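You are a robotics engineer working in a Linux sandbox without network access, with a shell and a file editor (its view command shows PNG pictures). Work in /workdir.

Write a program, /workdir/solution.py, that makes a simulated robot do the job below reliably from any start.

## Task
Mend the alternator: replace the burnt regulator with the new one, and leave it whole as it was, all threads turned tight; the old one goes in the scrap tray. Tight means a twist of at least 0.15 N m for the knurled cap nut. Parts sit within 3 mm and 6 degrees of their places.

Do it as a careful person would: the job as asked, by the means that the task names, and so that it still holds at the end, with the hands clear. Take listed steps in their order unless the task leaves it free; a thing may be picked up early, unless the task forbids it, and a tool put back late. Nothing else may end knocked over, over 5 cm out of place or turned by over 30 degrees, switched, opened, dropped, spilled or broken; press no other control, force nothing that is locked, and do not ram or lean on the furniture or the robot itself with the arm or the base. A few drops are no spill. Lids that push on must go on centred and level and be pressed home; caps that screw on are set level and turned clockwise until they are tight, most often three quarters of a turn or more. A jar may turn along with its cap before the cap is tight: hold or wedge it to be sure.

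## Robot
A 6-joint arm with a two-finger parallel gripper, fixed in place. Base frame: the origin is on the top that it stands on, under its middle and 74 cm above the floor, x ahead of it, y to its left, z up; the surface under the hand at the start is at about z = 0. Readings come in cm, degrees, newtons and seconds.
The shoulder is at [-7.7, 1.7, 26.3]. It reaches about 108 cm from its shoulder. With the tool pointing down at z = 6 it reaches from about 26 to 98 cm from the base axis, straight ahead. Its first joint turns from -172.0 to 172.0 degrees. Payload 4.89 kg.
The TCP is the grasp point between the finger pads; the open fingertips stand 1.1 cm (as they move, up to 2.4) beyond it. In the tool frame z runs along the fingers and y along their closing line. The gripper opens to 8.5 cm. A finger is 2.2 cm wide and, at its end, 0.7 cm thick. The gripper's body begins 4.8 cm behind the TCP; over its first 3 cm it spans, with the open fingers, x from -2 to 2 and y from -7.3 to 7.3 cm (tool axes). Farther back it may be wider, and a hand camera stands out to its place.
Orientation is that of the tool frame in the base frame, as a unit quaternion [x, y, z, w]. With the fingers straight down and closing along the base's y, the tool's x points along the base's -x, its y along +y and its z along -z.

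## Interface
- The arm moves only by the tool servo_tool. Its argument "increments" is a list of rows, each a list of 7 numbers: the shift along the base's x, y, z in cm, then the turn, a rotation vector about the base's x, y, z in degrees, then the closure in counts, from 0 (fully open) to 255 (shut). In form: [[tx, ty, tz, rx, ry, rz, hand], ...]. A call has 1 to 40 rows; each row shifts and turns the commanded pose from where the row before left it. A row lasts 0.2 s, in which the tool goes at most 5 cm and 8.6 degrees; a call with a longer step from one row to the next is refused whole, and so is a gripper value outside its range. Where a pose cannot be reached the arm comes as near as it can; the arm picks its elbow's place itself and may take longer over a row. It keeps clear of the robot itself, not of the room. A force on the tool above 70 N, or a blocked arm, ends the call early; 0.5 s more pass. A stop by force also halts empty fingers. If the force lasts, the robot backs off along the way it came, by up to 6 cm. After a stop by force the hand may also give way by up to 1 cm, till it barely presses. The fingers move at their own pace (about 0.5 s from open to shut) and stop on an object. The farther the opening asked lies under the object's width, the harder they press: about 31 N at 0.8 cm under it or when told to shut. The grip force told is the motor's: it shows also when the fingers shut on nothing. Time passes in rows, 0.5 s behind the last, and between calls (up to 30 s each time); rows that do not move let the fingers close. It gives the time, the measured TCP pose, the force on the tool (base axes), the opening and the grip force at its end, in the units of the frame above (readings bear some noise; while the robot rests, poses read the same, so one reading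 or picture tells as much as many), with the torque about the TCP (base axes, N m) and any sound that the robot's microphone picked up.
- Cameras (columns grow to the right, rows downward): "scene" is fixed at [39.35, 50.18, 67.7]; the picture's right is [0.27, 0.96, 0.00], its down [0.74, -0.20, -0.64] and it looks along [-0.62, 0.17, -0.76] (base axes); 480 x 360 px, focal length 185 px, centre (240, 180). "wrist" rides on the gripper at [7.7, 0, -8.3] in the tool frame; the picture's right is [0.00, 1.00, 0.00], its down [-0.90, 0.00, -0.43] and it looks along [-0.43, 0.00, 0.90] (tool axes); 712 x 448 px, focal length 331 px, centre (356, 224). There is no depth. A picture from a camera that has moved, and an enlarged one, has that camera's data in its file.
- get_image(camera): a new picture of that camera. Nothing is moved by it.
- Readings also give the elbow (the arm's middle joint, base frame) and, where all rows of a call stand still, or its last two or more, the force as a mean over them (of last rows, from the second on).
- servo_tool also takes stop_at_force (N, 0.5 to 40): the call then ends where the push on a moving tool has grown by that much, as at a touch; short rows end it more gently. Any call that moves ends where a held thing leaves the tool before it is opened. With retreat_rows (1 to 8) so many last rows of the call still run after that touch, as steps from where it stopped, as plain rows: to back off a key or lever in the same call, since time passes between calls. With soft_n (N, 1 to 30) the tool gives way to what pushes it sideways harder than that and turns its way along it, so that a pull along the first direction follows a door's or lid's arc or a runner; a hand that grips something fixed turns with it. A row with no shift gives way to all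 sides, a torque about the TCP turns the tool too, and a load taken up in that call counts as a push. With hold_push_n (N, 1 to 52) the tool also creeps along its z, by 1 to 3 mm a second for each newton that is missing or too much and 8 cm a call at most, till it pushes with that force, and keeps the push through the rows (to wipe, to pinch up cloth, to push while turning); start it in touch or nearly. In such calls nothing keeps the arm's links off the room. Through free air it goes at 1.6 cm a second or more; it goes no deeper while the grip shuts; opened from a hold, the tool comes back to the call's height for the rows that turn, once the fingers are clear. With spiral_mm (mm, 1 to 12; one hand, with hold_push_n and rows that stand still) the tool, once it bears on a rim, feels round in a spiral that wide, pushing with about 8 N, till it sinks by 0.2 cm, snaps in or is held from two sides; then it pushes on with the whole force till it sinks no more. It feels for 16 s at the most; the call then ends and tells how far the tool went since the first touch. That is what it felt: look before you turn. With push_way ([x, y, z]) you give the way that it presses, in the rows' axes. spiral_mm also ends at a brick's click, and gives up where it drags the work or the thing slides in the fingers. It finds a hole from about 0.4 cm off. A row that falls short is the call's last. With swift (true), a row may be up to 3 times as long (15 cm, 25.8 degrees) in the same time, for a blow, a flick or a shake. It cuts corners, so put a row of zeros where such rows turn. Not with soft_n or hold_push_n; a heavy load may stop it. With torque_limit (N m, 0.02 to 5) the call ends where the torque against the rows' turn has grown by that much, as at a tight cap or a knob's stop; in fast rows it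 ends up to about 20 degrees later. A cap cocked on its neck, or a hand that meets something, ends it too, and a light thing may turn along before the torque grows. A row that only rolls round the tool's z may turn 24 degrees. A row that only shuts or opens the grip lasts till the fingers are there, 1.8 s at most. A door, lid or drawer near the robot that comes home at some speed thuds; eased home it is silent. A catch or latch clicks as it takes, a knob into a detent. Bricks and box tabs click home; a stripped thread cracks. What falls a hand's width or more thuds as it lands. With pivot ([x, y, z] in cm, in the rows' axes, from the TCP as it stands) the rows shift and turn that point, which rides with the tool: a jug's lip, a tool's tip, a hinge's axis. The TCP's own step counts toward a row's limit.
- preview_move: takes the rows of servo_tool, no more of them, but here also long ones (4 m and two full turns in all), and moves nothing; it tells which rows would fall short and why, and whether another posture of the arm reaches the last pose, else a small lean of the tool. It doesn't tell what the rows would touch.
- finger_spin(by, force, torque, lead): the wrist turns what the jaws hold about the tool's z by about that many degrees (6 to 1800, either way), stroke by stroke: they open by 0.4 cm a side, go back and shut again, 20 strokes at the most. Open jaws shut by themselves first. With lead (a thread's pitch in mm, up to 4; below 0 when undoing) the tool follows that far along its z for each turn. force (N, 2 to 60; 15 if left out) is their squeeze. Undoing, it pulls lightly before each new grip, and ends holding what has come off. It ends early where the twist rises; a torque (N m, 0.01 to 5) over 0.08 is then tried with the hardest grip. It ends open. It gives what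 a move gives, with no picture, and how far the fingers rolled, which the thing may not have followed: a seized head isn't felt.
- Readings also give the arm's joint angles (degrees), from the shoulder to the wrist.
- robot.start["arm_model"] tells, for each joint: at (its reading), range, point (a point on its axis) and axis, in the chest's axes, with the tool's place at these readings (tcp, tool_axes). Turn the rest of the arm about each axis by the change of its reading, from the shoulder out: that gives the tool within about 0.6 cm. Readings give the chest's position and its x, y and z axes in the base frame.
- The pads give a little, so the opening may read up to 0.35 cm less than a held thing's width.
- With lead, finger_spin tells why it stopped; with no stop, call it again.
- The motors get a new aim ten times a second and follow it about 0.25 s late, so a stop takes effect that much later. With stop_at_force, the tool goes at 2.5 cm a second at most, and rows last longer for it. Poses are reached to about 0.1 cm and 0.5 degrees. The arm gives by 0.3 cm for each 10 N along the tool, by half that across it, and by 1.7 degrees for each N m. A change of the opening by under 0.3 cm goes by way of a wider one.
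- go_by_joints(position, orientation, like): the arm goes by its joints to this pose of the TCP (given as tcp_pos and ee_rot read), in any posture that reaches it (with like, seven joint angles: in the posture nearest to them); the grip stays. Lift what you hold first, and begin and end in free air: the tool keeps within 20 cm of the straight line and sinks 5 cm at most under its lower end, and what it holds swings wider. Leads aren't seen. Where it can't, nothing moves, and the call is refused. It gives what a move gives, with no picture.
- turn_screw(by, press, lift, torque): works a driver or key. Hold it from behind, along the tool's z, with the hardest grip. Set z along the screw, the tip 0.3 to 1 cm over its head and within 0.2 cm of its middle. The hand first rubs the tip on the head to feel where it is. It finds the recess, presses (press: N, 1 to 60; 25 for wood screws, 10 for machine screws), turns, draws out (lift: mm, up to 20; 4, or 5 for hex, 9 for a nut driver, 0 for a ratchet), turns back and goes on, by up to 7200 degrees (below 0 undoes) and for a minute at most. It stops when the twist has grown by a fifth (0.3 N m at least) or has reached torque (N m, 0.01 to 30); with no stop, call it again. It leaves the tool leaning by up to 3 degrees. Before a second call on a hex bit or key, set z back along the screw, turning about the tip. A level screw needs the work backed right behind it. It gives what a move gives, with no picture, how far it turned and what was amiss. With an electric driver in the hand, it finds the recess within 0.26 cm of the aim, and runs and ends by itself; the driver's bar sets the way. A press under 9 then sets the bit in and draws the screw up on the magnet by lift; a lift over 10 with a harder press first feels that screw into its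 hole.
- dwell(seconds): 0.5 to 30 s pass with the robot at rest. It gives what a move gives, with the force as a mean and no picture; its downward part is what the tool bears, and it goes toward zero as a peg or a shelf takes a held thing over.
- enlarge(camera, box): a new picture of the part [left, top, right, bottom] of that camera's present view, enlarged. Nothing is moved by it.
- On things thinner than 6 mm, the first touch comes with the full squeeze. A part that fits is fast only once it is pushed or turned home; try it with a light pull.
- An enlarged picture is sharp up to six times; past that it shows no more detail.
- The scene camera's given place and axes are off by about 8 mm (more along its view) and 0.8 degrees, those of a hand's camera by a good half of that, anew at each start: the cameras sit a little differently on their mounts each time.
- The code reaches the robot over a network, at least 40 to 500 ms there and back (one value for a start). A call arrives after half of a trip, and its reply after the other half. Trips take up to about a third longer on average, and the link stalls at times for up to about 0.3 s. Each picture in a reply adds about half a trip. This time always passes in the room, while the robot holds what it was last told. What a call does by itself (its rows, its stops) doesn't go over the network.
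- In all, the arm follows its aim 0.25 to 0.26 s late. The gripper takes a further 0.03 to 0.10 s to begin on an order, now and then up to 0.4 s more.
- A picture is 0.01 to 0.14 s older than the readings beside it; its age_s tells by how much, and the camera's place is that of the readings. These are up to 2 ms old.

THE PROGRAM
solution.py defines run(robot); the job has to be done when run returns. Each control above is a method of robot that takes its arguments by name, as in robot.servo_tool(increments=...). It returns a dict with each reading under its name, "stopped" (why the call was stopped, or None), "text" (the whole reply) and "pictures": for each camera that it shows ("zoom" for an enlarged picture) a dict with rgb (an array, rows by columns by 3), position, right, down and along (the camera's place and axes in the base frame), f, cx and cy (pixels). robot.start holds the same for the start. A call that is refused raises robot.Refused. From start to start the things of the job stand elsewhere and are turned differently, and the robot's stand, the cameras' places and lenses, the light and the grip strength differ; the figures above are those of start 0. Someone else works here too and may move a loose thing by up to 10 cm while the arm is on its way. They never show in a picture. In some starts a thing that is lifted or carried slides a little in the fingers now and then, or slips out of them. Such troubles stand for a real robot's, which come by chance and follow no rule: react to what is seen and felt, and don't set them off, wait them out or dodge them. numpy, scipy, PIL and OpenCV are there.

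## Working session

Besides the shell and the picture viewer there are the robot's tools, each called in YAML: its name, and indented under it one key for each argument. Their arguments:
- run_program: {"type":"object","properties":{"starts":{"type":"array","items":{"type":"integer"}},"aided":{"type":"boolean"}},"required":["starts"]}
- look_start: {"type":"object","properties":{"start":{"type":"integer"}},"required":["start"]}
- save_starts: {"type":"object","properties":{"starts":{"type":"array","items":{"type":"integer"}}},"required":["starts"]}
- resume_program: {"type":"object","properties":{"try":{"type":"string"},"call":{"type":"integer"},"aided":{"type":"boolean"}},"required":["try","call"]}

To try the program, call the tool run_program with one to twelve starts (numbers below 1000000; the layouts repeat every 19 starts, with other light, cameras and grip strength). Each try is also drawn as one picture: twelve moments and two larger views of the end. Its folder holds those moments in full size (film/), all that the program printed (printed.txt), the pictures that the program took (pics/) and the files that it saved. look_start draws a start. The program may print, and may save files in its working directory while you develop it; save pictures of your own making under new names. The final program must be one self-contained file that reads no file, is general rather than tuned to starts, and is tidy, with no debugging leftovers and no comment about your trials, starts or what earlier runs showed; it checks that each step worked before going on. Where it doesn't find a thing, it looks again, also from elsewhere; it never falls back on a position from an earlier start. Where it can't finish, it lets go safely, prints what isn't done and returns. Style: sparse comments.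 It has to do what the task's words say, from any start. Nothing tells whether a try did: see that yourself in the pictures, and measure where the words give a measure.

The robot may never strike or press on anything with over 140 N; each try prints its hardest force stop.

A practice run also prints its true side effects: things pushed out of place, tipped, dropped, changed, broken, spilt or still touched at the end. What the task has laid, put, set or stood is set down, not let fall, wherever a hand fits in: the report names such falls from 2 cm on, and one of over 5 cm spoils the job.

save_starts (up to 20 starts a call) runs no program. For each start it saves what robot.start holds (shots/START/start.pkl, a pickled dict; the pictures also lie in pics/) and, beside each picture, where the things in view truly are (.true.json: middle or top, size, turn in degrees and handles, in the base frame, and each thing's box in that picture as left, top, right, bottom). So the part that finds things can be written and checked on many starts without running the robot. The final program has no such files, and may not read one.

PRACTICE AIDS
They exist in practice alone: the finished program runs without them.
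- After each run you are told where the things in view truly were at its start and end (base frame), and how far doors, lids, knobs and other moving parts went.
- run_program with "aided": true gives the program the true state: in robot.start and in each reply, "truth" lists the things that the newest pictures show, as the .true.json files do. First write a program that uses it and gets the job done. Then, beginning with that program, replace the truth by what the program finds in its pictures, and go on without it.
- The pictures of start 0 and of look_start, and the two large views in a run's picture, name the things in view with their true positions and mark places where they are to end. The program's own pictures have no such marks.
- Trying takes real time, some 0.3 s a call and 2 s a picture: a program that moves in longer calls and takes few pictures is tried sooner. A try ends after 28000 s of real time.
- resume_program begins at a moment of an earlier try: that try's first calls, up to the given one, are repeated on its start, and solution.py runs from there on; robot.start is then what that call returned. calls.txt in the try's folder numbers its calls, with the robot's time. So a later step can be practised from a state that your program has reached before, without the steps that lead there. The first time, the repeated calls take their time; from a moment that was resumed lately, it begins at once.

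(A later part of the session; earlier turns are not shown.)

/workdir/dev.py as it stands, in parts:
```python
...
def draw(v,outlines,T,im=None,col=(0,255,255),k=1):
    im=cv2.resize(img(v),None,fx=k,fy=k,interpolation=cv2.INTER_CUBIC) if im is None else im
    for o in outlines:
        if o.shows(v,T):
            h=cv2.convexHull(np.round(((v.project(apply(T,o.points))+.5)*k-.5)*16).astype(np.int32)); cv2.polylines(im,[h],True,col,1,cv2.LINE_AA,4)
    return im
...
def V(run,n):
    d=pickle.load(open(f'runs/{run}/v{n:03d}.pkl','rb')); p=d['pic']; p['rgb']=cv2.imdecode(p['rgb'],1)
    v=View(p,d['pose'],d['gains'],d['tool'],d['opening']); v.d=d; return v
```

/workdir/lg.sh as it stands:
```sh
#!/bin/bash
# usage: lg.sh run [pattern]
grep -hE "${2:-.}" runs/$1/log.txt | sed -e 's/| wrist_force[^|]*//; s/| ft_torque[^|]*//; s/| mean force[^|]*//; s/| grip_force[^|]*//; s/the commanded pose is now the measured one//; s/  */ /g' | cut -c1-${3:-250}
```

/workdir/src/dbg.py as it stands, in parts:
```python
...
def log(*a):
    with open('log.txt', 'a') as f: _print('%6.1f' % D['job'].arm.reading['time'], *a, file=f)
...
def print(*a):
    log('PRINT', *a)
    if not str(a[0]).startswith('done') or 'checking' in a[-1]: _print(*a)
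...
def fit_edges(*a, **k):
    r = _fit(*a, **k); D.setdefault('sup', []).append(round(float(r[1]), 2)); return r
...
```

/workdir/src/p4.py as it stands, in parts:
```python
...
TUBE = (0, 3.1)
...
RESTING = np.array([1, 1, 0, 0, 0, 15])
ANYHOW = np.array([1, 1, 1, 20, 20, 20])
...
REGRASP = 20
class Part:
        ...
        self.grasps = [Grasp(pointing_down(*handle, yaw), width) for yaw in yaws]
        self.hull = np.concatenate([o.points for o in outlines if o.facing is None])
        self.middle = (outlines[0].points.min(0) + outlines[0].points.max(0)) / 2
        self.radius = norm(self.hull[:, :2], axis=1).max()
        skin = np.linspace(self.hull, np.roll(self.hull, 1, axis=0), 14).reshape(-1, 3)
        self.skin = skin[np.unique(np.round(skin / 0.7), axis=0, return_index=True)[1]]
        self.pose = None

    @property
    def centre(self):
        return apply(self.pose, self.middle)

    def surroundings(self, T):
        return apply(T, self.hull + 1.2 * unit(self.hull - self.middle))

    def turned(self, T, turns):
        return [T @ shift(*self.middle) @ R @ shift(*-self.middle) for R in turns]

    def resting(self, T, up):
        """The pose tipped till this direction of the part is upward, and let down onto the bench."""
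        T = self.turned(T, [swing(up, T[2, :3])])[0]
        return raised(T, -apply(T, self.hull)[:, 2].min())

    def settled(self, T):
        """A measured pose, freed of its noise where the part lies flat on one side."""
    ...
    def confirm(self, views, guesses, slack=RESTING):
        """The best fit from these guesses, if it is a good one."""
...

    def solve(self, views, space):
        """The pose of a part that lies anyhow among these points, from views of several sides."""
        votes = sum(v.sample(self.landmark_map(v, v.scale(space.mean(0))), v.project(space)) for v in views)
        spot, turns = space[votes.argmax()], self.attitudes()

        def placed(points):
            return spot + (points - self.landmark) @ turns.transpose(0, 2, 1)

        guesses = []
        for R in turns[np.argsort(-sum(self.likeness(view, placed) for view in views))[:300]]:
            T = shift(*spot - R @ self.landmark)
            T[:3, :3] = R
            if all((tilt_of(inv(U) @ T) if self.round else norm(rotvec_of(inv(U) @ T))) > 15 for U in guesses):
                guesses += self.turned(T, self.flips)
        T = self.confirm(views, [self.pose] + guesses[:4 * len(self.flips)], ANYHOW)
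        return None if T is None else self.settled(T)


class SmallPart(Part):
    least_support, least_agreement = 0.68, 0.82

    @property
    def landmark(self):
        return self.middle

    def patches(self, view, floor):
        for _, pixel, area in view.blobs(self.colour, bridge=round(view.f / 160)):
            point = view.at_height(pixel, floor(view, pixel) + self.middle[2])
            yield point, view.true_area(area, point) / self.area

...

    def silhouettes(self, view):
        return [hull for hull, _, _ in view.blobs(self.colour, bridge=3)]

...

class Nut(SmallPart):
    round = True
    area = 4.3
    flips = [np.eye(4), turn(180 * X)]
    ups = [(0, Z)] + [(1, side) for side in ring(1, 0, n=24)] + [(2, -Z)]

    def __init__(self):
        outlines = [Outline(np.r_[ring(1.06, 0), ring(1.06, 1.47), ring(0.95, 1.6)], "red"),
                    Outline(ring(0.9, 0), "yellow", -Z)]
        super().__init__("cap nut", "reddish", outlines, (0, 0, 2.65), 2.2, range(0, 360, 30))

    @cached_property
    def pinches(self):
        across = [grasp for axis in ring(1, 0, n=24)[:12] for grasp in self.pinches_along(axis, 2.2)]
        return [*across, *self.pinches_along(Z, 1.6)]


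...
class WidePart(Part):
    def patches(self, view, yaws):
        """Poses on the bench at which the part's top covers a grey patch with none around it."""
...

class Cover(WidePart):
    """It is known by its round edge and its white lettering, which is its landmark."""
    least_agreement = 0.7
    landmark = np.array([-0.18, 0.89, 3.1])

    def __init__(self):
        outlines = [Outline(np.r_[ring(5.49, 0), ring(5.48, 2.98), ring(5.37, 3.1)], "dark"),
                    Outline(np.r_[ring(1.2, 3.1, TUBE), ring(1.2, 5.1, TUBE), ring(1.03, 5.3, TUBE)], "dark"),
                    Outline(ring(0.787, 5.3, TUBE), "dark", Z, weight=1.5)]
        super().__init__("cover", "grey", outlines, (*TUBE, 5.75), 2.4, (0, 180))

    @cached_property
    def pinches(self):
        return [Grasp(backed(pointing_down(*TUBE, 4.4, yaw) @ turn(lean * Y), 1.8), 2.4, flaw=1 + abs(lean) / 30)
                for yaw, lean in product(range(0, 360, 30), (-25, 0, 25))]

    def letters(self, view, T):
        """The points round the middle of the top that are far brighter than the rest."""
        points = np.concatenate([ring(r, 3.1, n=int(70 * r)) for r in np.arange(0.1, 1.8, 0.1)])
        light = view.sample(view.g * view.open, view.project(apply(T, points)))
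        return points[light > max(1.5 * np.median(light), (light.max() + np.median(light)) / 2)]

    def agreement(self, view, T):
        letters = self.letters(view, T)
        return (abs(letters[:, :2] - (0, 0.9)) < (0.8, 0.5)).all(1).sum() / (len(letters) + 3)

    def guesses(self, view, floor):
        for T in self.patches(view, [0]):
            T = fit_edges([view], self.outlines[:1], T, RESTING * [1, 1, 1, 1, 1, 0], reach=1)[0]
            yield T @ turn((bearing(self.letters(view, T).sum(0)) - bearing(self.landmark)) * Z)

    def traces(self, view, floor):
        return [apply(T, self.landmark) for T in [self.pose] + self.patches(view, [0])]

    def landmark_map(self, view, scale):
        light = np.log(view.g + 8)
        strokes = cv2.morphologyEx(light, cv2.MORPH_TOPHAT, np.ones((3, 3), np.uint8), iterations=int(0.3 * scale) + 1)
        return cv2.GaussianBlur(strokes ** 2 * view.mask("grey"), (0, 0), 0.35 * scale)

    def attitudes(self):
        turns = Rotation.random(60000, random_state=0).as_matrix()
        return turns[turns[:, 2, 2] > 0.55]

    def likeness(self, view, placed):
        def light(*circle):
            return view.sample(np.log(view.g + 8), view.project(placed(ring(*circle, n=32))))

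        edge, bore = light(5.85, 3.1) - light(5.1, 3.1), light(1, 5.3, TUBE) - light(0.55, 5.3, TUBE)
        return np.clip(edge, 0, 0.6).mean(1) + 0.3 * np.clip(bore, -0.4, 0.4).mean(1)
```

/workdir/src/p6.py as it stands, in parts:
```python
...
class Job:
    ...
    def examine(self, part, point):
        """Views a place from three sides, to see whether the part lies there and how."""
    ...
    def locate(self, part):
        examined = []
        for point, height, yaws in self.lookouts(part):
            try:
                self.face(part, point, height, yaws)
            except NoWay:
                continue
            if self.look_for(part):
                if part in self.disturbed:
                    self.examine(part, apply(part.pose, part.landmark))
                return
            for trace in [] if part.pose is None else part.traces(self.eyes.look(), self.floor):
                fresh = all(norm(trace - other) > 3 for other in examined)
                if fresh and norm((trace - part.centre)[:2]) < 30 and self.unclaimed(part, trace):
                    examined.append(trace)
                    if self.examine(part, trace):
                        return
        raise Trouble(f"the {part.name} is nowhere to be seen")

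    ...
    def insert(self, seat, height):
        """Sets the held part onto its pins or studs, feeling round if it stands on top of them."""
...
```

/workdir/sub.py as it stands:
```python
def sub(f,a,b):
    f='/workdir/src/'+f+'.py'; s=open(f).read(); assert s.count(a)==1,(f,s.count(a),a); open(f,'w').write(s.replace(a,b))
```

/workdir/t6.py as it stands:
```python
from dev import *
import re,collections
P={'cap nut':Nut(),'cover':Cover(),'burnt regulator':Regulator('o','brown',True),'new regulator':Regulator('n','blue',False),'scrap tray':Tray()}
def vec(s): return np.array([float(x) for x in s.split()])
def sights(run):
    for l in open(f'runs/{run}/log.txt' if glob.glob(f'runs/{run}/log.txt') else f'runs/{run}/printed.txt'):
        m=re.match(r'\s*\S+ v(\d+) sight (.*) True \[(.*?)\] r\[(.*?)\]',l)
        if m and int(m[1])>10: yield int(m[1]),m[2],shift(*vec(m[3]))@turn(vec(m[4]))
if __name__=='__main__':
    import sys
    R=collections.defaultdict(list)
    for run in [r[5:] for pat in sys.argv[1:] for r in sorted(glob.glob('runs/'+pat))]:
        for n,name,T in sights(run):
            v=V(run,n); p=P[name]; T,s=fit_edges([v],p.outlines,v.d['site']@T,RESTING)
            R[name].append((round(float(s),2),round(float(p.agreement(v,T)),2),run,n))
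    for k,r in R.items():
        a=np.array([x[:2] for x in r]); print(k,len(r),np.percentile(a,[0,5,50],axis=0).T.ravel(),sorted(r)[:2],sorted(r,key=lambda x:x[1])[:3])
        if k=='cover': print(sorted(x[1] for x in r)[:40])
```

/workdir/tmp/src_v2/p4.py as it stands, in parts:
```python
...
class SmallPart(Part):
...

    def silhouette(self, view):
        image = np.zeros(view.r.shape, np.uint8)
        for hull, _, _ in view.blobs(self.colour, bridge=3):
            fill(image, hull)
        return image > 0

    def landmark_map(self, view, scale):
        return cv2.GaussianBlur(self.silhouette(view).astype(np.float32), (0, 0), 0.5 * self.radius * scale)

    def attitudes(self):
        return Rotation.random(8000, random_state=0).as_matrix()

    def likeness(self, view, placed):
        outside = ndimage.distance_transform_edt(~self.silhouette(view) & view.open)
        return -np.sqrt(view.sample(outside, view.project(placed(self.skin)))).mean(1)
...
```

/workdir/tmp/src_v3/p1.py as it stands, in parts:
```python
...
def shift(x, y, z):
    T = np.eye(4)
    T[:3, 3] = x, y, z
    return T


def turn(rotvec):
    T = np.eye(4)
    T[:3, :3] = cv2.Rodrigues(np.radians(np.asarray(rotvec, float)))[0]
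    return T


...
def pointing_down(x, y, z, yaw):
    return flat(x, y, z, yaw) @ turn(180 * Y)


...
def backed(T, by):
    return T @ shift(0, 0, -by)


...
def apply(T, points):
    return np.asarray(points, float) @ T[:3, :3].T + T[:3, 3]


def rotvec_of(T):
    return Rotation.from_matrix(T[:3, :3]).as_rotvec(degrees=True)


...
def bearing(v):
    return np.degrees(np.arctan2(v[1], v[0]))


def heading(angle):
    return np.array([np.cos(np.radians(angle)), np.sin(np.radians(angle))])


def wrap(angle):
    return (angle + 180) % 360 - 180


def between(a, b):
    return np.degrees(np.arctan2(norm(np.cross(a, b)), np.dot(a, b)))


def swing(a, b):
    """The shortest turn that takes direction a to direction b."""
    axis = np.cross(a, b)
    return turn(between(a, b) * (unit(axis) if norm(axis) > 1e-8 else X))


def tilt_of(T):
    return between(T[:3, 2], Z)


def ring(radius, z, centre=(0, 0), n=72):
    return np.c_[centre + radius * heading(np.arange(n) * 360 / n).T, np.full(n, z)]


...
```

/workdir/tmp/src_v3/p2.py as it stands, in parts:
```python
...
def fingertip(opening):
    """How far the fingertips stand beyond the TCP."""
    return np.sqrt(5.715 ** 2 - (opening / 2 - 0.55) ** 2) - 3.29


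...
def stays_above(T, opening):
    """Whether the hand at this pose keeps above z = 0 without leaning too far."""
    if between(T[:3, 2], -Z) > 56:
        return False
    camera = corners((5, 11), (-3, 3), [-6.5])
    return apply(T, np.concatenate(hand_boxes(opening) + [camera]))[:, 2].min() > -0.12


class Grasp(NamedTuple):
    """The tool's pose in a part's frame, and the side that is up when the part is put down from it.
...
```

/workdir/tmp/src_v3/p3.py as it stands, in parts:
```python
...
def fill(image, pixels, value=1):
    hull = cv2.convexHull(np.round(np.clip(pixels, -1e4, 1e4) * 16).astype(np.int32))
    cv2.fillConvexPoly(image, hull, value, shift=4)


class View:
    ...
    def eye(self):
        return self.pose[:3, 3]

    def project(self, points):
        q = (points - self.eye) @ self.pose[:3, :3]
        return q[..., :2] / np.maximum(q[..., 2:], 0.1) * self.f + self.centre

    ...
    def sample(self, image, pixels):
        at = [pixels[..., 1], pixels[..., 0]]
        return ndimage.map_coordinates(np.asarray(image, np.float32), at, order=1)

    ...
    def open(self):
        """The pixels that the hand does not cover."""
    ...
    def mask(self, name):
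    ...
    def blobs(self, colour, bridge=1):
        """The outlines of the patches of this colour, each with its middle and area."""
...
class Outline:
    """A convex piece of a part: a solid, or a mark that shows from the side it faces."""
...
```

run_program:
  starts: [19,20,21,24,26,27,28,31,33,34,35,36]

```text
start 19: the program ran to its end; ended at 1045 s after 321 calls; force stops 0; side effects: none; picture: runs/023_start19/film.png
truly, at the start (base frame, cm): regulator middle [32.4, 60.0, 1.1], turned 71.0 degrees; alternator cover middle [21.5, 52.0, 13.7], turned 90.0 degrees; knurled cap nut middle [21.5, 47.8, 14.9], turned 90.0 degrees; knurled cap nut middle [21.5, 56.2, 14.9], turned 90.0 degrees; alt scrap top [23.9, 83.6, 0.4], turned 69.0 degrees
truly, at the end (base frame, cm): alternator cover middle [21.6, 52.0, 13.7], turned 90.0 degrees; knurled cap nut middle [21.5, 47.8, 14.9], turned 142.0 degrees; burnt regulator middle [23.7, 83.6, 1.5], turned 98.0 degrees; alt scrap top [23.9, 83.6, 0.4], turned 69.0 degrees; scrap tray middle [23.9, 83.6, 1.4], turned 69.0 degrees; leaflet middle [1.9, 86.7, 13.3], turned 99.0 degrees
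done: checking the scrap tray

start 20: the program ran to its end; ended at 1354 s after 597 calls; force stops 0; side effects: none; picture: runs/023_start20/film.png
truly, at the start (base frame, cm): regulator middle [45.2, 34.3, 1.1], turned 27.0 degrees; alternator cover middle [37.8, 21.6, 13.7], turned 45.0 degrees; knurled cap nut middle [34.9, 18.6, 14.9], turned 45.0 degrees; knurled cap nut middle [40.8, 24.5, 14.9], turned 45.0 degrees; alt scrap top [67.1, 33.1, 0.4], turned 55.0 degrees
truly, at the end (base frame, cm): alternator cover middle [37.8, 21.6, 13.7], turned 44.0 degrees; knurled cap nut middle [34.9, 18.6, 14.9], turned 68.0 degrees; knurled cap nut middle [40.8, 24.5, 14.9], turned -145.0 degrees; burnt regulator middle [66.9, 33.4, 1.5], turned 24.0 degrees; alt scrap top [67.1, 33.1, 0.4], turned 55.0 degrees; scrap tray middle [67.1, 33.1, 1.4], turned 55.0 degrees
a part slipped out of the fingers; looking again
a part slipped out of the fingers; looking again
the new regulator does not sit in the fingers as it should; looking again
a part slipped out of the fingers; looking again
done: checking the scrap tray

start 21: the program ran to its end; ended at 1132 s after 310 calls; force stops 0; side effects: none; picture: runs/023_start21/film.png
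truly, at the start (base frame, cm): regulator middle [8.4, 68.4, 1.1], turned 48.0 degrees; alternator cover middle [16.5, 52.0, 13.7], turned 90.0 degrees; knurled cap nut middle [16.5, 47.8, 14.9], turned 90.0 degrees; knurled cap nut middle [16.5, 56.2, 14.9], turned 90.0 degrees; alt scrap top [20.0, 75.8, 0.4], turned 157.0 degrees
truly, at the end (base frame, cm): alternator cover middle [16.5, 52.1, 13.7], turned 90.0 degrees; knurled cap nut middle [16.5, 56.2, 14.9], turned 154.0 degrees; burnt regulator middle [19.7, 75.7, 1.5], turned 127.0 degrees; alt scrap top [20.0, 75.8, 0.4], turned 157.0 degrees; scrap tray middle [20.0, 75.8, 1.4], turned 157.0 degrees; leaflet middle [-14.9, 81.9, 13.3], turned 93.0 degrees
done: checking the scrap tray

start 24: the program ran to its end; ended at 1080 s after 309 calls; force stops 0; side effects: none; picture: runs/023_start24/film.png
truly, at the start (base frame, cm): regulator middle [35.2, 74.8, 1.1], turned -155.0 degrees; alternator cover middle [21.5, 52.0, 13.7], turned 90.0 degrees; knurled cap nut middle [21.5, 47.8, 14.9], turned 90.0 degrees; knurled cap nut middle [21.5, 56.2, 14.9], turned 90.0 degrees; alt scrap top [23.6, 77.2, 0.4], turned 74.0 degrees
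truly, at the end (base frame, cm): alternator cover middle [21.5, 52.0, 13.7], turned 90.0 degrees; knurled cap nut middle [21.5, 47.8, 14.9], turned -47.0 degrees; knurled cap nut middle [21.5, 56.2, 14.9], turned -142.0 degrees; burnt regulator middle [23.2, 77.3, 1.5], turned 104.0 degrees; alt scrap top [23.6, 77.2, 0.4], turned 74.0 degrees; scrap tray middle [23.6, 77.2, 1.4], turned 74.0 degrees; leaflet middle [0.3, 78.3, 13.3], turned 90.0 degrees
done: checking the scrap tray

start 26: the program ran to its end; ended at 1145 s after 306 calls; force stops 0; side effects: none; picture: runs/023_start26/film.png
truly, at the start (base frame, cm): regulator middle [64.4, -34.0, 1.1], turned -32.0 degrees; alternator cover middle [53.4, -20.2, 13.7], turned -45.0 degrees; knurled cap nut middle [50.4, -17.2, 14.9], turned -45.0 degrees; knurled cap nut middle [56.4, -23.1, 14.9], turned -45.0 degrees; alt scrap top [60.3, -46.5, 0.4], turned -98.0 degrees
truly, at the end (base frame, cm): alternator cover middle [53.4, -20.1, 13.7], turned -46.0 degrees; knurled cap nut middle [50.4, -17.2, 14.9], turned 36.0 degrees; knurled cap nut middle [56.4, -23.1, 14.9], turned -8.0 degrees; burnt regulator middle [60.6, -46.3, 1.5], turned -68.0 degrees; alt scrap top [60.3, -46.5, 0.4], turned -98.0 degrees; scrap tray middle [60.3, -46.5, 1.4], turned -98.0 degrees; leaflet middle [88.1, -19.7, 13.3], turned -64.0 degrees
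done: checking the scrap tray

start 27: the program ran to its end; ended at 1182 s after 338 calls; force stops 0; side effects: none; picture: runs/023_start27/film.png
truly, at the start (base frame, cm): regulator middle [38.7, -21.8, 1.1], turned 19.0 degrees; alternator cover middle [52.0, -16.5, 13.7], turned 0.0 degrees; knurled cap nut middle [47.8, -16.5, 14.9], turned 0.0 degrees; knurled cap nut middle [56.2, -16.5, 14.9], turned 0.0 degrees; alt scrap top [76.4, -20.3, 0.4], turned 24.0 degrees
truly, at the end (base frame, cm): alternator cover middle [51.9, -16.6, 13.7], turned 0.0 degrees; knurled cap nut middle [47.8, -16.5, 14.9], turned 20.0 degrees; knurled cap nut middle [56.2, -16.5, 14.9], turned -175.0 degrees; burnt regulator middle [76.3, -19.9, 1.5], turned -7.0 degrees; alt scrap top [76.4, -20.3, 0.4], turned 24.0 degrees; scrap tray middle [76.4, -20.3, 1.4], turned 24.0 degrees; leaflet middle [75.1, 9.9, 13.3], turned 0.0 degrees
done: checking the scrap tray

start 28: the program ran to its end; ended at 1058 s after 326 calls; force stops 0; side effects: none; picture: runs/023_start28/film.png
truly, at the start (base frame, cm): regulator middle [17.3, 65.7, 1.1], turned 160.0 degrees; alternator cover middle [11.5, 52.0, 13.7], turned 90.0 degrees; knurled cap nut middle [11.5, 47.8, 14.9], turned 90.0 degrees; alt scrap top [14.3, 81.4, 0.4], turned 79.0 degrees
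truly, at the end (base frame, cm): alternator cover middle [11.5, 52.1, 13.7], turned 89.0 degrees; burnt regulator middle [13.9, 81.3, 1.5], turned 110.0 degrees; alt scrap top [14.3, 81.4, 0.4], turned 79.0 degrees; scrap tray middle [14.3, 81.4, 1.4], turned 79.0 degrees; leaflet middle [-13.0, 82.4, 13.3], turned 74.0 degrees
done: checking the scrap tray

start 31: the program ran to its end; ended at 1077 s after 330 calls; force stops 0; side effects: none; picture: runs/023_start31/film.png
truly, at the start (base frame, cm): regulator middle [53.5, 29.3, 1.1], turned -73.0 degrees; alternator cover middle [41.4, 18.0, 13.7], turned 45.0 degrees; knurled cap nut middle [38.4, 15.1, 14.9], turned 45.0 degrees; knurled cap nut middle [44.3, 21.0, 14.9], turned 45.0 degrees; alt scrap top [68.3, 37.0, 0.4], turned 83.0 degrees; leaflet middle [43.1, 63.3, 13.3], turned 36.0 degrees
truly, at the end (base frame, cm): alternator cover middle [41.3, 18.1, 13.7], turned 45.0 degrees; burnt regulator middle [68.0, 37.1, 1.5], turned 53.0 degrees; alt scrap top [68.3, 37.0, 0.4], turned 83.0 degrees; scrap tray middle [68.3, 37.0, 1.4], turned 83.0 degrees; leaflet middle [43.1, 63.3, 13.3], turned 36.0 degrees
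done: checking the scrap tray

start 33: the program ran to its end; ended at 1081 s after 318 calls; force stops 0; side effects: none; picture: runs/023_start33/film.png
truly, at the start (base frame, cm): regulator middle [61.7, -36.5, 1.1], turned -156.0 degrees; alternator cover middle [37.0, -21.5, 13.7], turned 0.0 degrees; knurled cap nut middle [32.8, -21.5, 14.9], turned 0.0 degrees; knurled cap nut middle [41.2, -21.5, 14.9], turned 0.0 degrees; alt scrap top [60.3, -13.7, 0.4], turned -4.0 degrees
truly, at the end (base frame, cm): alternator cover middle [37.1, -21.5, 13.7], turned 0.0 degrees; knurled cap nut middle [32.8, -21.5, 14.9], turned 1.0 degrees; knurled cap nut middle [41.2, -21.5, 14.9], turned 166.0 degrees; burnt regulator middle [60.2, -13.4, 1.5], turned 26.0 degrees; alt scrap top [60.3, -13.7, 0.4], turned -4.0 degrees; scrap tray middle [60.3, -13.7, 1.4], turned -4.0 degrees; leaflet middle [60.0, 10.3, 13.3], turned 1.0 degrees
done: checking the scrap tray

start 34: the program ran to its end; ended at 1090 s after 324 calls; force stops 0; side effects: none; picture: runs/023_start34/film.png
truly, at the start (base frame, cm): regulator middle [19.1, 61.1, 1.1], turned -20.0 degrees; alternator cover middle [11.5, 47.0, 13.7], turned 90.0 degrees; knurled cap nut middle [11.5, 42.8, 14.9], turned 90.0 degrees; knurled cap nut middle [11.5, 51.2, 14.9], turned 90.0 degrees; alt scrap top [8.0, 65.3, 0.4], turned 64.0 degrees
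truly, at the end (base frame, cm): alternator cover middle [11.5, 47.0, 13.7], turned 89.0 degrees; knurled cap nut middle [11.5, 42.8, 14.9], turned 112.0 degrees; knurled cap nut middle [11.5, 51.2, 14.9], turned -116.0 degrees; burnt regulator middle [7.7, 65.3, 1.5], turned 94.0 degrees; alt scrap top [8.0, 65.3, 0.4], turned 64.0 degrees; scrap tray middle [8.0, 65.3, 1.4], turned 64.0 degrees
done: checking the scrap tray

start 35: the program ran to its end; ended at 1083 s after 310 calls; force stops 0; side effects: none; picture: runs/023_start35/film.png
truly, at the start (base frame, cm): regulator middle [18.0, -63.8, 1.1], turned -141.0 degrees; alternator cover middle [23.5, -52.0, 13.7], turned -90.0 degrees; knurled cap nut middle [23.5, -47.8, 14.9], turned -90.0 degrees; knurled cap nut middle [23.5, -56.2, 14.9], turned -90.0 degrees; alt scrap top [7.7, -73.2, 0.4], turned -79.0 degrees
truly, at the end (base frame, cm): alternator cover middle [23.5, -51.9, 13.7], turned -90.0 degrees; knurled cap nut middle [23.5, -47.8, 14.9], turned 144.0 degrees; knurled cap nut middle [23.5, -56.2, 14.9], turned -52.0 degrees; burnt regulator middle [8.1, -74.2, 1.5], turned -109.0 degrees; alt scrap top [7.7, -73.2, 0.4], turned -79.0 degrees; scrap tray middle [7.7, -73.2, 1.4], turned -79.0 degrees; leaflet middle [45.4, -77.1, 13.3], turned -92.0 degrees
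done: checking the scrap tray

start 36: the program ran to its end; ended at 1086 s after 313 calls; force stops 0; side effects: none; picture: runs/023_start36/film.png
truly, at the start (base frame, cm): regulator middle [30.8, 60.5, 1.1], turned -30.0 degrees; alternator cover middle [16.5, 52.0, 13.7], turned 90.0 degrees; knurled cap nut middle [16.5, 47.8, 14.9], turned 90.0 degrees; knurled cap nut middle [16.5, 56.2, 14.9], turned 90.0 degrees; alt scrap top [16.2, 76.2, 0.4], turned 6.0 degrees
truly, at the end (base frame, cm): alternator cover middle [16.6, 52.1, 13.7], turned 90.0 degrees; knurled cap nut middle [16.5, 47.8, 14.9], turned 111.0 degrees; knurled cap nut middle [16.5, 56.2, 14.9], turned 3.0 degrees; burnt regulator middle [16.1, 76.0, 1.5], turned 156.0 degrees; alt scrap top [16.2, 76.2, 0.4], turned 6.0 degrees; scrap tray middle [16.2, 76.2, 1.4], turned 6.0 degrees; leaflet middle [-14.4, 76.5, 13.3], turned 82.0 degrees
done: checking the scrap tray
```

```bash
cd /workdir; mkdir -p tmp/src_v4 && cp src/*.py tmp/src_v4/; for r in runs/023_*; do echo "${r#runs/}: $(grep 'sight new' $r/log.txt | tail -1 | cut -c30-100) | $(grep "'by': 60" $r/log.txt | sed -E "s/.*'torque': ([0-9.]+).*rolled: ([0-9.]+).*stopped: (.{0,28}).*/\1 \2 \3/" | tr '\n' ';') $(grep 'sight cap nut True' $r/log.txt | tail -4 | sed -n '1p;4p' | sed -E 's/.*True (\[[^]]*\]).*/\1/' | tr '\n' ' ')"; done | sed 's/  */ /g'; ./lg.sh 023_start20 'hold|PRINT|left the|examine|pinch|sight' 190 | sed -n '1,200p' | grep -B2 -A7 'slipped\|not sit' | head -90
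```

```text
023_start19: r True [ 0.01 -2.94 11. ] r[0. 0. 0.3] [0.95] | 0.23 2.0 the twist at the wrist rose ;0.23 0.0 the twist at the wrist rose ; [15.1 -5.49 0. ] [ 4.2 0. 14.09] 
023_start20: r True [ 0.03 -2.83 11. ] r[ 0. 0. -0.1] [0.97] | 0.23 2.0 the twist at the wrist rose ;0.23 2.0 the twist at the wrist rose ; [15.08 -5.53 0. ] [ 4.2 -0. 14.22] 
023_start21: r True [-0.02 -2.93 11. ] r[0. 0. 0.1] [0.96] | 0.23 1.0 the twist at the wrist rose ;0.23 2.0 the twist at the wrist rose ; [ 5.52 -14.99 0. ] [ 4.2 0. 14.13] 
023_start24: r True [ 0.01 -2.89 11. ] r[ 0. 0. -0.1] [0.96] | 0.23 2.0 the twist at the wrist rose ;0.23 1.0 the twist at the wrist rose ; [ 13.79 -11.39 0. ] [ 4.2 0. 14.22] 
023_start26: r True [ 0.01 -2.92 11. ] r[ 0. 0. -0.1] [0.97] | 0.23 2.0 the twist at the wrist rose ;0.23 1.0 the twist at the wrist rose ; [ 5.39 -14.98 0. ] [ 4.2 0. 14.13] 
023_start27: r True [-0.02 -2.91 11. ] r[ 0. 0. -0.] [0.95] | 0.23 1.0 the twist at the wrist rose ;0.23 2.0 the twist at the wrist rose ; [ 5.45 -14.96 0. ] [ 4.2 -0. 14.14] 
023_start28: r True [-0.02 -2.84 11. ] r[0. 0. 0.3] [0.96] | 0.23 2.0 the twist at the wrist rose ;0.23 1.0 the twist at the wrist rose ; [15.07 5.61 0. ] [ 4.2 0. 14.17] 
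023_start31: r True [-0.04 -2.94 11. ] r[ 0. 0. -0.1] [0.98] | 0.23 2.0 the twist at the wrist rose ;0.23 2.0 the twist at the wrist rose ; [15.65 9.19 0. ] [ 4.2 0. 14.16] 
023_start33: r True [-0.01 -2.87 11. ] r[0. 0. 0.] [1.0] | 818.7 > finger_spin {'by': 60, 'force': 60, 'torque': 0.23} tcp_pos: [32.89, -21.53, 16.74] | wrist_force: [0.1, 1.0, -0.5] | mean force: [-0.22, -0.01, 0.0] | ft_torque: [0.02, 0.02, -0.01] | gripper_width: 3.29 | grip_force: 0.1 | fingers rolled: 60.0 | strokes: 3;0.2 30.0 the twist at the wrist rose ;0.23 2.0 the twist at the wrist rose ; [15.09 -5.38 0. ] [ 4.2 0. 14.09] 
023_start34: r True [ 0.04 -2.91 11. ] r[ 0. 0. -0.1] [0.99] | 0.23 2.0 the twist at the wrist rose ;0.23 29.0 the twist at the wrist rose ; [ 5.57 -15.07 0. ] [ 4.2 0. 14.16] 
023_start35: r True [ 0.01 -2.89 11. ] r[0. 0. 0.1] [0.98] | 0.23 2.0 the twist at the wrist rose ;0.23 2.0 the twist at the wrist rose ; [ 5.51 -14.93 0. ] [ 4.2 -0. 14.13] 
023_start36: r True [-0.02 -2.84 11. ] r[ 0. 0. -0.3] [1.0] | 0.23 2.0 the twist at the wrist rose ;0.23 1.0 the twist at the wrist rose ; [ -2.73 -15.74 0. ] [ 4.2 0. 14.14] 
 449.9 v21 hold cap nut [0.09 0.02 0.04] r[-0. -0.2 0. ] w 2.14 [0.98] at [ 4.23 -0.14 15.37] r[ 1. -0.1 179.3]
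 458.8 v22 hold cap nut [0.08 0.01 0.04] r[-0. -0.2 0. ] w 2.14 [0.99, 0.97] at [14.98 -5.45 3.52] r[ 0. 0. 135.2]
 461.9 PRINT a part slipped out of the fingers; looking again
 467.0 v23 sight cap nut True [15.08 -5.29 0. ] r[ 0. 0. 135.2] [0.98]
 482.3 v26 examine cap nut [15.1 -5.3 0.8] True [15.08 -5.29 0. ] r[ 0. 0. 34.7] c [15.08 -5.29 0.8 ] [0.98, 0.98, 0.58, 0.98, 0.58, 0.97, 0.58, 0.97]
 487.5 v27 sight cap nut True [15.08 -5.28 0. ] r[ 0. 0. 34.7] [1.0]
 492.1 v28 hold cap nut [ 0. 0.01 -0.11] r[0. 0.2 0.3] w 2.19 [0.94] at [15.09 -5.32 -0.01] r[ 0.1 -0.2 34.7]
 496.7 v29 hold cap nut [ 0. 0.01 -0.11] r[0. 0.2 0.3] w 2.19 [0.96, 0.97] at [15.03 -5.5 3.45] r[ 0.1 -0.1 44.8]
 507.1 v30 sight cap nut True [15.09 -5.53 0. ] r[ 0. 0. 44.9] [0.96]
 507.1 PRINT done: taking off the cap nuts
--
 606.1 v45 hold new regulator [-0.06 0.01 -0.04] r[-0.2 -0. -0.1] w 4.4 [0.93] at [14.15 3.41 0. ] r[ -0.1 -0. -18. ]
 611.4 > servo_tool {} tcp_pos: [42.03, 23.95, 19.56] | gripper_width: 0.01 | heard: thud | stopped in row 10: the held thing left the tool; 
 613.9 PRINT a part slipped out of the fingers; looking again
 622.8 v46 sight new regulator False [ 4.67 -1.36 11. ] r[ 0. 0. -5.5] [0.07]
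 622.8 v47 sight new regulator False [ 4.67 -1.36 11. ] r[ 0. 0. -5.5] [0.13, 0.27, 0.26]
 636.5 v51 examine new regulator [18. -0. 1.1] True [19.2 -0.1 0.9] r[ 65.6 -74.7 -74.7] c [18.11 0.05 0.9 ] [0.0, 0.84, 0.9, 0.31, 0.31, 0.94, 0.84, 0.5]
 636.5 pinch flaw 21.8 up [0. 1. 0.] lean 0
 646.1 v52 sight new regulator True [19.2 -0.09 0.9 ] r[ 65.6 -74.8 -74.8] [1.0]
 652.1 v53 hold new regulator [-0.04 0.02 0.04] r[-0.1 0.2 -0. ] w 2.21 [1.0] at [19.25 -0.1 0.91] r[ 65.5 -74.9 -74.9]
 658.8 PRINT the new regulator does not sit in the fingers as it should; looking again
 658.8 > servo_tool {'stop_at_force': 4} tcp_pos: [49.1, 37.99, 6.41] | gripper_width: 0.0 | stopped in row 1: the held thing left the tool; 
 665.7 v56 sight new regulator False [20.43 4.37 0. ] r[ 0. 0. -45.3] [0.0, 0.37, 0.0, 0.37, 0.05, 0.31, 0.32]
 665.7 v57 sight new regulator False [20.43 4.37 0. ] r[ 0. 0. -45.3] [0.04, 0.25, 0.32]
 680.9 v61 examine new regulator [21.5 1.6 1.1] True [22.37 2.25 0.9 ] r[ 85. -35. -35.] c [21.59 1.47 0.9 ] [0.09, 0.97, 0.89, 0.57, 0.48, 0.82, 0.9, 0.3]
 680.9 pinch flaw 5.0 up [0. 0. 1.] lean 36
 693.5 v62 sight new regulator True [22.34 2.23 0.9 ] r[ 85. -34.9 -34.9] [0.94]
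 699.4 v63 hold new regulator [0.03 0.01 0.08] r[-0.4 -0. 0.2] w 4.42 [0.86] at [22.34 2.19 0.93] r[ 85.6 -34.7 -35. ]
--
 728.8 v67 hold new regulator [-0.04 0.01 -0.15] r[0. 0.2 0.1] w 4.4 [0.94] at [19.71 3.48 0.01] r[ -0. 0. -75.1]
 731.1 > servo_tool {} tcp_pos: [49.42, 37.99, 14.78] | gripper_width: 0.0 | stopped in row 9: the held thing left the tool; 
 733.5 PRINT a part slipped out of the fingers; looking again
 739.4 v68 sight new regulator False [19.84 3.39 0. ] r[ 0. 0. -75.1] [0.14]
 739.4 v69 sight new regulator False [19.84 3.39 0. ] r[ 0. 0. -75.1] [0.18]
 754.7 v73 examine new regulator [20.6 2.6 1.1] True [19.71 3.62 2.19] r[ 56.4 76.6 -56.4] c [20.04 2.56 2.19] [0.21, 0.85, 0.74, 0.31, 0.37, 0.85, 0.96, 0.47]
 754.7 pinch flaw 24.4 up [0. 1. 0.] lean 54
 768.2 v74 sight new regulator False [19.71 3.62 2.19] r[ 56.4 76.6 -56.4] [0.87, 0.22, 0.21]
 768.2 v75 sight new regulator False [19.71 3.62 2.19] r[ 56.4 76.6 -56.4] [1.0, 0.22, 0.24]
 775.2 v76 sight new regulator True [19.73 3.64 2.19] r[ 56.4 76.6 -56.4] [1.0]
```

```bash
cd /workdir && cat > /tmp/e.py <<'E'
import sys; sys.path.insert(0,'/workdir')
from sub import sub
def cut(f,a,b,new=''):
    s=open(f'/workdir/src/{f}.py').read(); i=s.index(a); j=s.index(b,i) if b else len(s); sub(f,s[i:j],new)
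cut('p4','    def solve(self, views, space):','class SmallPart','''    def likeness(self, view, scale):
        """A function that tells, for many places and turns at once, how well the part fills its silhouette."""
        ways, margin = heading(np.arange(0, 360, 15)), (0.2 + 0.05 * self.radius) * scale
        image = cv2.GaussianBlur(self.silhouette(view), (0, 0), margin)

        def measure(places, turns):
            pixels = view.project(places[:, None] + (self.skin - self.middle) @ turns.transpose(0, 2, 1))
            edge = np.take_along_axis(pixels, (pixels @ ways).argmax(1)[..., None], axis=1)
            core = (edge + edge.mean(1, keepdims=True)) / 2
            inside, outside = view.sample(image, edge - margin * ways.T), view.sample(image, edge + margin * ways.T)
            return (inside - outside + view.sample(image, core) / 2).mean(1)

        return measure

    def solve(self, views, space):
        """The pose of a part that lies anyhow among these points, from views of several sides.
        Many random guesses climb toward a better likeness; the best ones are fitted closely."""
        def merit(places, turns):
            sunk = -(places[:, 2] + (turns[:, 2] @ (self.skin - self.middle).T).min(1))
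            return sum(measure(places, turns) for measure in measures) - np.maximum(sunk, 0)

        rng, count = np.random.default_rng(0), 400
        scales = [view.scale(space.mean(0)) for view in views]
        measures = [self.likeness(view, scale) for view, scale in zip(views, scales)]
        votes = sum(view.sample(cv2.GaussianBlur(self.silhouette(view), (0, 0), self.radius * scale / 2), view.project(space))
                    for view, scale in zip(views, scales))
        places, turns = np.tile(space[votes.argmax()], (count, 1)), Rotation.random(count, random_state=0).as_matrix()
        merits = merit(places, turns)
        for spread in np.geomspace(0.4, 0.02, 120):
            new_places = places + rng.normal(0, spread * self.radius / 2, (count, 3))
            new_turns = turns @ Rotation.from_rotvec(rng.normal(0, spread, (count, 3))).as_matrix()
            new_merits = merit(new_places, new_turns)
            better = new_merits > merits
            places[better], turns[better], merits[better] = new_places[better], new_turns[better], new_merits[better]
        guesses = []
        for best in np.argsort(-merits)[:100]:
            T = shift(*places[best] - turns[best] @ self.middle)
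            T[:3, :3] = turns[best]
            if all((tilt_of(inv(U) @ T) if self.round else norm(rotvec_of(inv(U) @ T))) > 15 for U in guesses):
                guesses += self.turned(T, self.flips)
        T = self.confirm(views, [self.pose] + guesses[:4 * len(self.flips)], ANYHOW)
        return None if T is None else self.settled(T)

    def makeshift(self, tools, width):
        """Grasps from these poses of the tool, each with the best side that it can put the part down on."""
        rests = [(rank, up, self.resting(np.eye(4), up)) for rank, up in self.ups]
        for T, flaw in tools:
            ways = [Grasp(T, width, up, flaw + REGRASP * rank + between(T[:3, 2], -up) / 30)
                    for rank, up, rest in rests if abs(up @ T[:3, 1]) < 0.1 and stays_above(rest @ T, width)]
            yield from sorted(ways, key=lambda grasp: grasp.flaw)[:1]


''')
sub('p4','''    @property
    def landmark(self):
        return self.middle

''','')
cut('p4','    def silhouettes(self, view):','class Nut(','''    def silhouette(self, view):
        image = np.zeros(view.r.shape, np.float32)
        for hull, _, _ in view.blobs(self.colour, bridge=3):
            fill(image, hull)
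        return image

    def pinches_along(self, axis, width):
        """Makeshift grasps that close along this axis, from all round it."""
        about = shift(*self.middle) @ swing(Y, axis)
        return self.makeshift([(backed(about @ turn(angle * Y) @ turn(yaw * Z), fingertip(width) - bite), 4 * (1 - bite))
                               for angle, yaw, bite in product(range(0, 360, 18), (0, 180), (0.55, 0.2))], width)


''')
cut('p4','class Cover(WidePart):',None,'''class Cover(WidePart):
    """It is known by its round edge and its white lettering. Overturned, it rests on its tube and its edge."""
    least_agreement = 0.7
    lettering = np.array([0, 0.9, 3.1])
    ups = [(0, Z), (1, -Y), (2, np.r_[0, heading(-73)])]

    def __init__(self):
        outlines = [Outline(np.r_[ring(5.49, 0), ring(5.48, 2.98), ring(5.37, 3.1)], "dark"),
                    Outline(np.r_[ring(1.2, 3.1, TUBE), ring(1.2, 5.1, TUBE), ring(1.03, 5.3, TUBE)], "dark"),
                    Outline(ring(0.787, 5.3, TUBE), "dark", Z, weight=1.5)]
        super().__init__("cover", "grey", outlines, (*TUBE, 5.75), 2.4, (0, 180))

    @cached_property
    def pinches(self):
        tube = [(backed(pointing_down(*TUBE, 4.4, yaw) @ turn(lean * Y), 1.8), 1)
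                for yaw, lean in product(range(0, 360, 30), (-37, -20, 0, 20, 37))]
        wall = [(backed(shift(x, 0, 0.3) @ turn(lean * X) @ turn(yaw * Z), 1.6), 1)
                for x, lean, yaw in product((-5.3, 5.3), (-36, -18, 0, 18), (90, -90))]
        return [*self.makeshift(tube, 2.4), *self.makeshift(wall, 0.5)]

    def letters(self, view, T):
        """The points round the middle of the top that are far brighter than the rest."""
        points = np.concatenate([ring(r, 3.1, n=int(70 * r)) for r in np.arange(0.1, 1.8, 0.1)])
        light = view.sample(view.g * view.open, view.project(apply(T, points)))
        return points[light > max(1.5 * np.median(light), (light.max() + np.median(light)) / 2)]

    def agreement(self, views, T):
        if tilt_of(T) > 100:
            return 0.75 * min(1, view_share(views, T))
        letters = np.concatenate([self.letters(view, T) for view in views])
        return (abs(letters - self.lettering) < (0.8, 0.5, 1)).all(1).sum() / (len(letters) + 3)

    def guesses(self, view, floor):
        for T in self.patches(view, [0]):
            T = fit_edges([view], self.outlines[:1], T, RESTING * [1, 1, 1, 1, 1, 0], reach=1)[0]
            yield T @ turn((bearing(self.letters(view, T).sum(0)) - 101) * Z)

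    def traces(self, view, floor):
        return [apply(T, self.middle) for T in [self.pose] + self.patches(view, [0])]

    def silhouette(self, view):
        dark = np.clip(1.5 - 1.5 * view.g / np.percentile(view.g, 70), 0, 1)
        return np.float32(dark * view.open * (1 + view.mask("grey")) / 2)

    def likeness(self, view, scale):
        light = np.log(view.g + 8)
        strokes = cv2.morphologyEx(light, cv2.MORPH_TOPHAT, np.ones((3, 3), np.uint8), iterations=int(0.2 * scale) + 1)
        strokes = cv2.GaussianBlur(strokes ** 2 * view.mask("grey"), (0, 0), 0.45 * scale)
        outline = super().likeness(view, scale)

        def measure(places, turns):
            facing = ((view.eye - places) * turns[:, :, 2]).sum(1) > 0
            letters = view.sample(strokes, view.project(places + turns @ (self.lettering - self.middle)))
            return outline(places, turns) + facing * np.minimum(letters, 0.25)

        return measure


''')
sub('p6','self.examine(part, apply(part.pose, part.landmark))','self.examine(part, part.centre)')
E
python3 /tmp/e.py; cat > t14.py <<'E'
from t6 import *
def space(point): return point + np.mgrid[-6:6:0.2, -6:6:0.2, -3:6:0.2].reshape(3, -1).T
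p=P['cover']; ims=[]
def conf(views,guesses,slack):
    global G; G=[]
    for g in guesses[1:]:
        T,sup=fit_edges(views,p.outlines,g,slack,shift(*apply(g,p.middle))); G.append((T,sup,g))
p.confirm=conf
for run,n,pt in (('022_start14',41,(.5,-.2,12.6)),('022_start14',78,(2.7,-4.1,12.6)),('022_start15',46,(.2,3.7,12.6)),('022_start15',121,(3.4,35.1,1.5)),('022_start15',115,(17,4.9,1.5)),('022_start15',112,(.8,8.2,1.5))):
    vs=[V(run,k) for k in (n-2,n-1,n)]; s=vs[0].d['site']; p.pose=np.eye(4); t=time.time(); p.solve(vs,space(apply(s,pt)))
    print(run,n,round(time.time()-t,1),[(apply(inv(s),q['centre']).round(1),round(wrap(q['yaw']-bearing(s[:,0]))),q['tilt']) for q in vs[2].d['truth'] if 'cover' in q['name']])
    for T,sup,g in G:
        ag=[]
        for v in vs:
            L=p.letters(v,T); ag.append((int((abs(L-p.lettering)<(.8,.5,1)).all(1).sum()),len(L)))
        print('   ',apply(inv(s)@T,[0,0,2.65]).round(1),round(bearing((inv(s)@T)[:,0])),round(tilt_of(T)),round(sup,2),ag,'from',round(bearing((inv(s)@g)[:,0])),round(tilt_of(g)))
    T=max(G,key=lambda x:x[1])[0]
    ims.append(np.hstack([cv2.resize(draw(v,p.outlines,T),(400,252),interpolation=cv2.INTER_AREA) for v in vs]))
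cv2.imwrite('tmp/a.png',np.vstack(ims))
E
python3 t14.py
```

```text
022_start14 41 3.7 [(array([ 0. , -0.1, 13.7]), 0, 0)]
    [ 0.  -0.1 13.7] 33 1 0.76 [(25, 33), (37, 44), (38, 45)] from 24 7
    [ 0.  -0.1 13.7] 0 0 0.96 [(36, 36), (41, 41), (44, 44)] from 8 5
    [ 0.  -0.1 13.7] 38 0 0.76 [(24, 33), (38, 44), (35, 44)] from 41 4
    [ 0.  -0.1 13.7] 0 1 0.97 [(35, 35), (43, 43), (43, 43)] from -5 9
022_start14 78 3.4 [(array([ 6.9,  0.2, 10.5]), 90, 60)]
    [ 6.9  0.2 10.5] 90 59 0.83 [(0, 0), (4, 7), (23, 23)] from 94 61
    [ 6.9  0.2 10.5] 90 59 0.83 [(0, 0), (4, 7), (23, 23)] from 80 59
    [5.7 0.6 9.6] -60 87 0.22 [(0, 0), (10, 10), (36, 119)] from -52 88
    [ 6.9  0.2 10.5] 104 59 0.67 [(0, 0), (2, 6), (24, 24)] from 110 58
022_start15 46 3.7 [(array([ 0.4,  1.5, 14.8]), -11, 11)]
    [ 0.4  1.5 14.8] -11 12 0.92 [(46, 46), (42, 42), (48, 48)] from -8 9
    [ 0.4  1.5 14.8] -11 12 0.92 [(46, 46), (41, 41), (47, 47)] from 6 9
    [ 0.4  1.5 14.8] -11 12 0.93 [(48, 48), (44, 44), (49, 49)] from -32 14
    [ 0.4  1.5 14.8] 26 11 0.69 [(39, 48), (35, 41), (37, 45)] from 23 6
022_start15 121 3.5 [(array([ 2.3, 34.6,  2. ]), 2, 163)]
    [ 2.4 35.3  4.2] -157 17 0.66 [(0, 18), (0, 10), (8, 153)] from -165 14
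    [ 2.4 35.3  4.2] 173 17 0.66 [(0, 17), (0, 11), (5, 150)] from 173 16
    [ 2.4 35.3  4.2] 117 17 0.66 [(9, 19), (0, 10), (0, 151)] from 119 17
    [ 2.4 35.3  4.2] -135 17 0.66 [(0, 17), (0, 9), (4, 151)] from -143 15
022_start15 115 3.6 [(array([ 2.3, 34.6,  2. ]), 2, 163)]
    [17.4  4.7  3.9] 52 126 0.3 [(0, 120), (0, 154), (0, 0)] from 30 132
    [17.5  4.5  5.7] -146 36 0.23 [(0, 202), (4, 89), (30, 415)] from -157 34
    [17.1  4.1  4.8] 94 17 0.22 [(0, 123), (7, 18), (0, 0)] from 109 15
    [16.4  4.   4.8] 75 33 0.23 [(3, 116), (0, 0), (0, 260)] from 83 24
022_start15 112 3.5 [(array([ 2.3, 34.6,  2. ]), 2, 163)]
    [1.6 1.5 5.1] -77 38 0.26 [(0, 0), (0, 0), (0, 28)] from -89 40
    [1.1 1.9 5.6] -98 41 0.29 [(0, 5), (0, 48), (0, 76)] from -119 40
    [0.2 1.5 3.8] -19 12 0.25 [(0, 0), (0, 0), (0, 41)] from -19 12
    [0.7 1.8 3.9] 29 17 0.24 [(0, 0), (0, 0), (0, 24)] from 34 13
```

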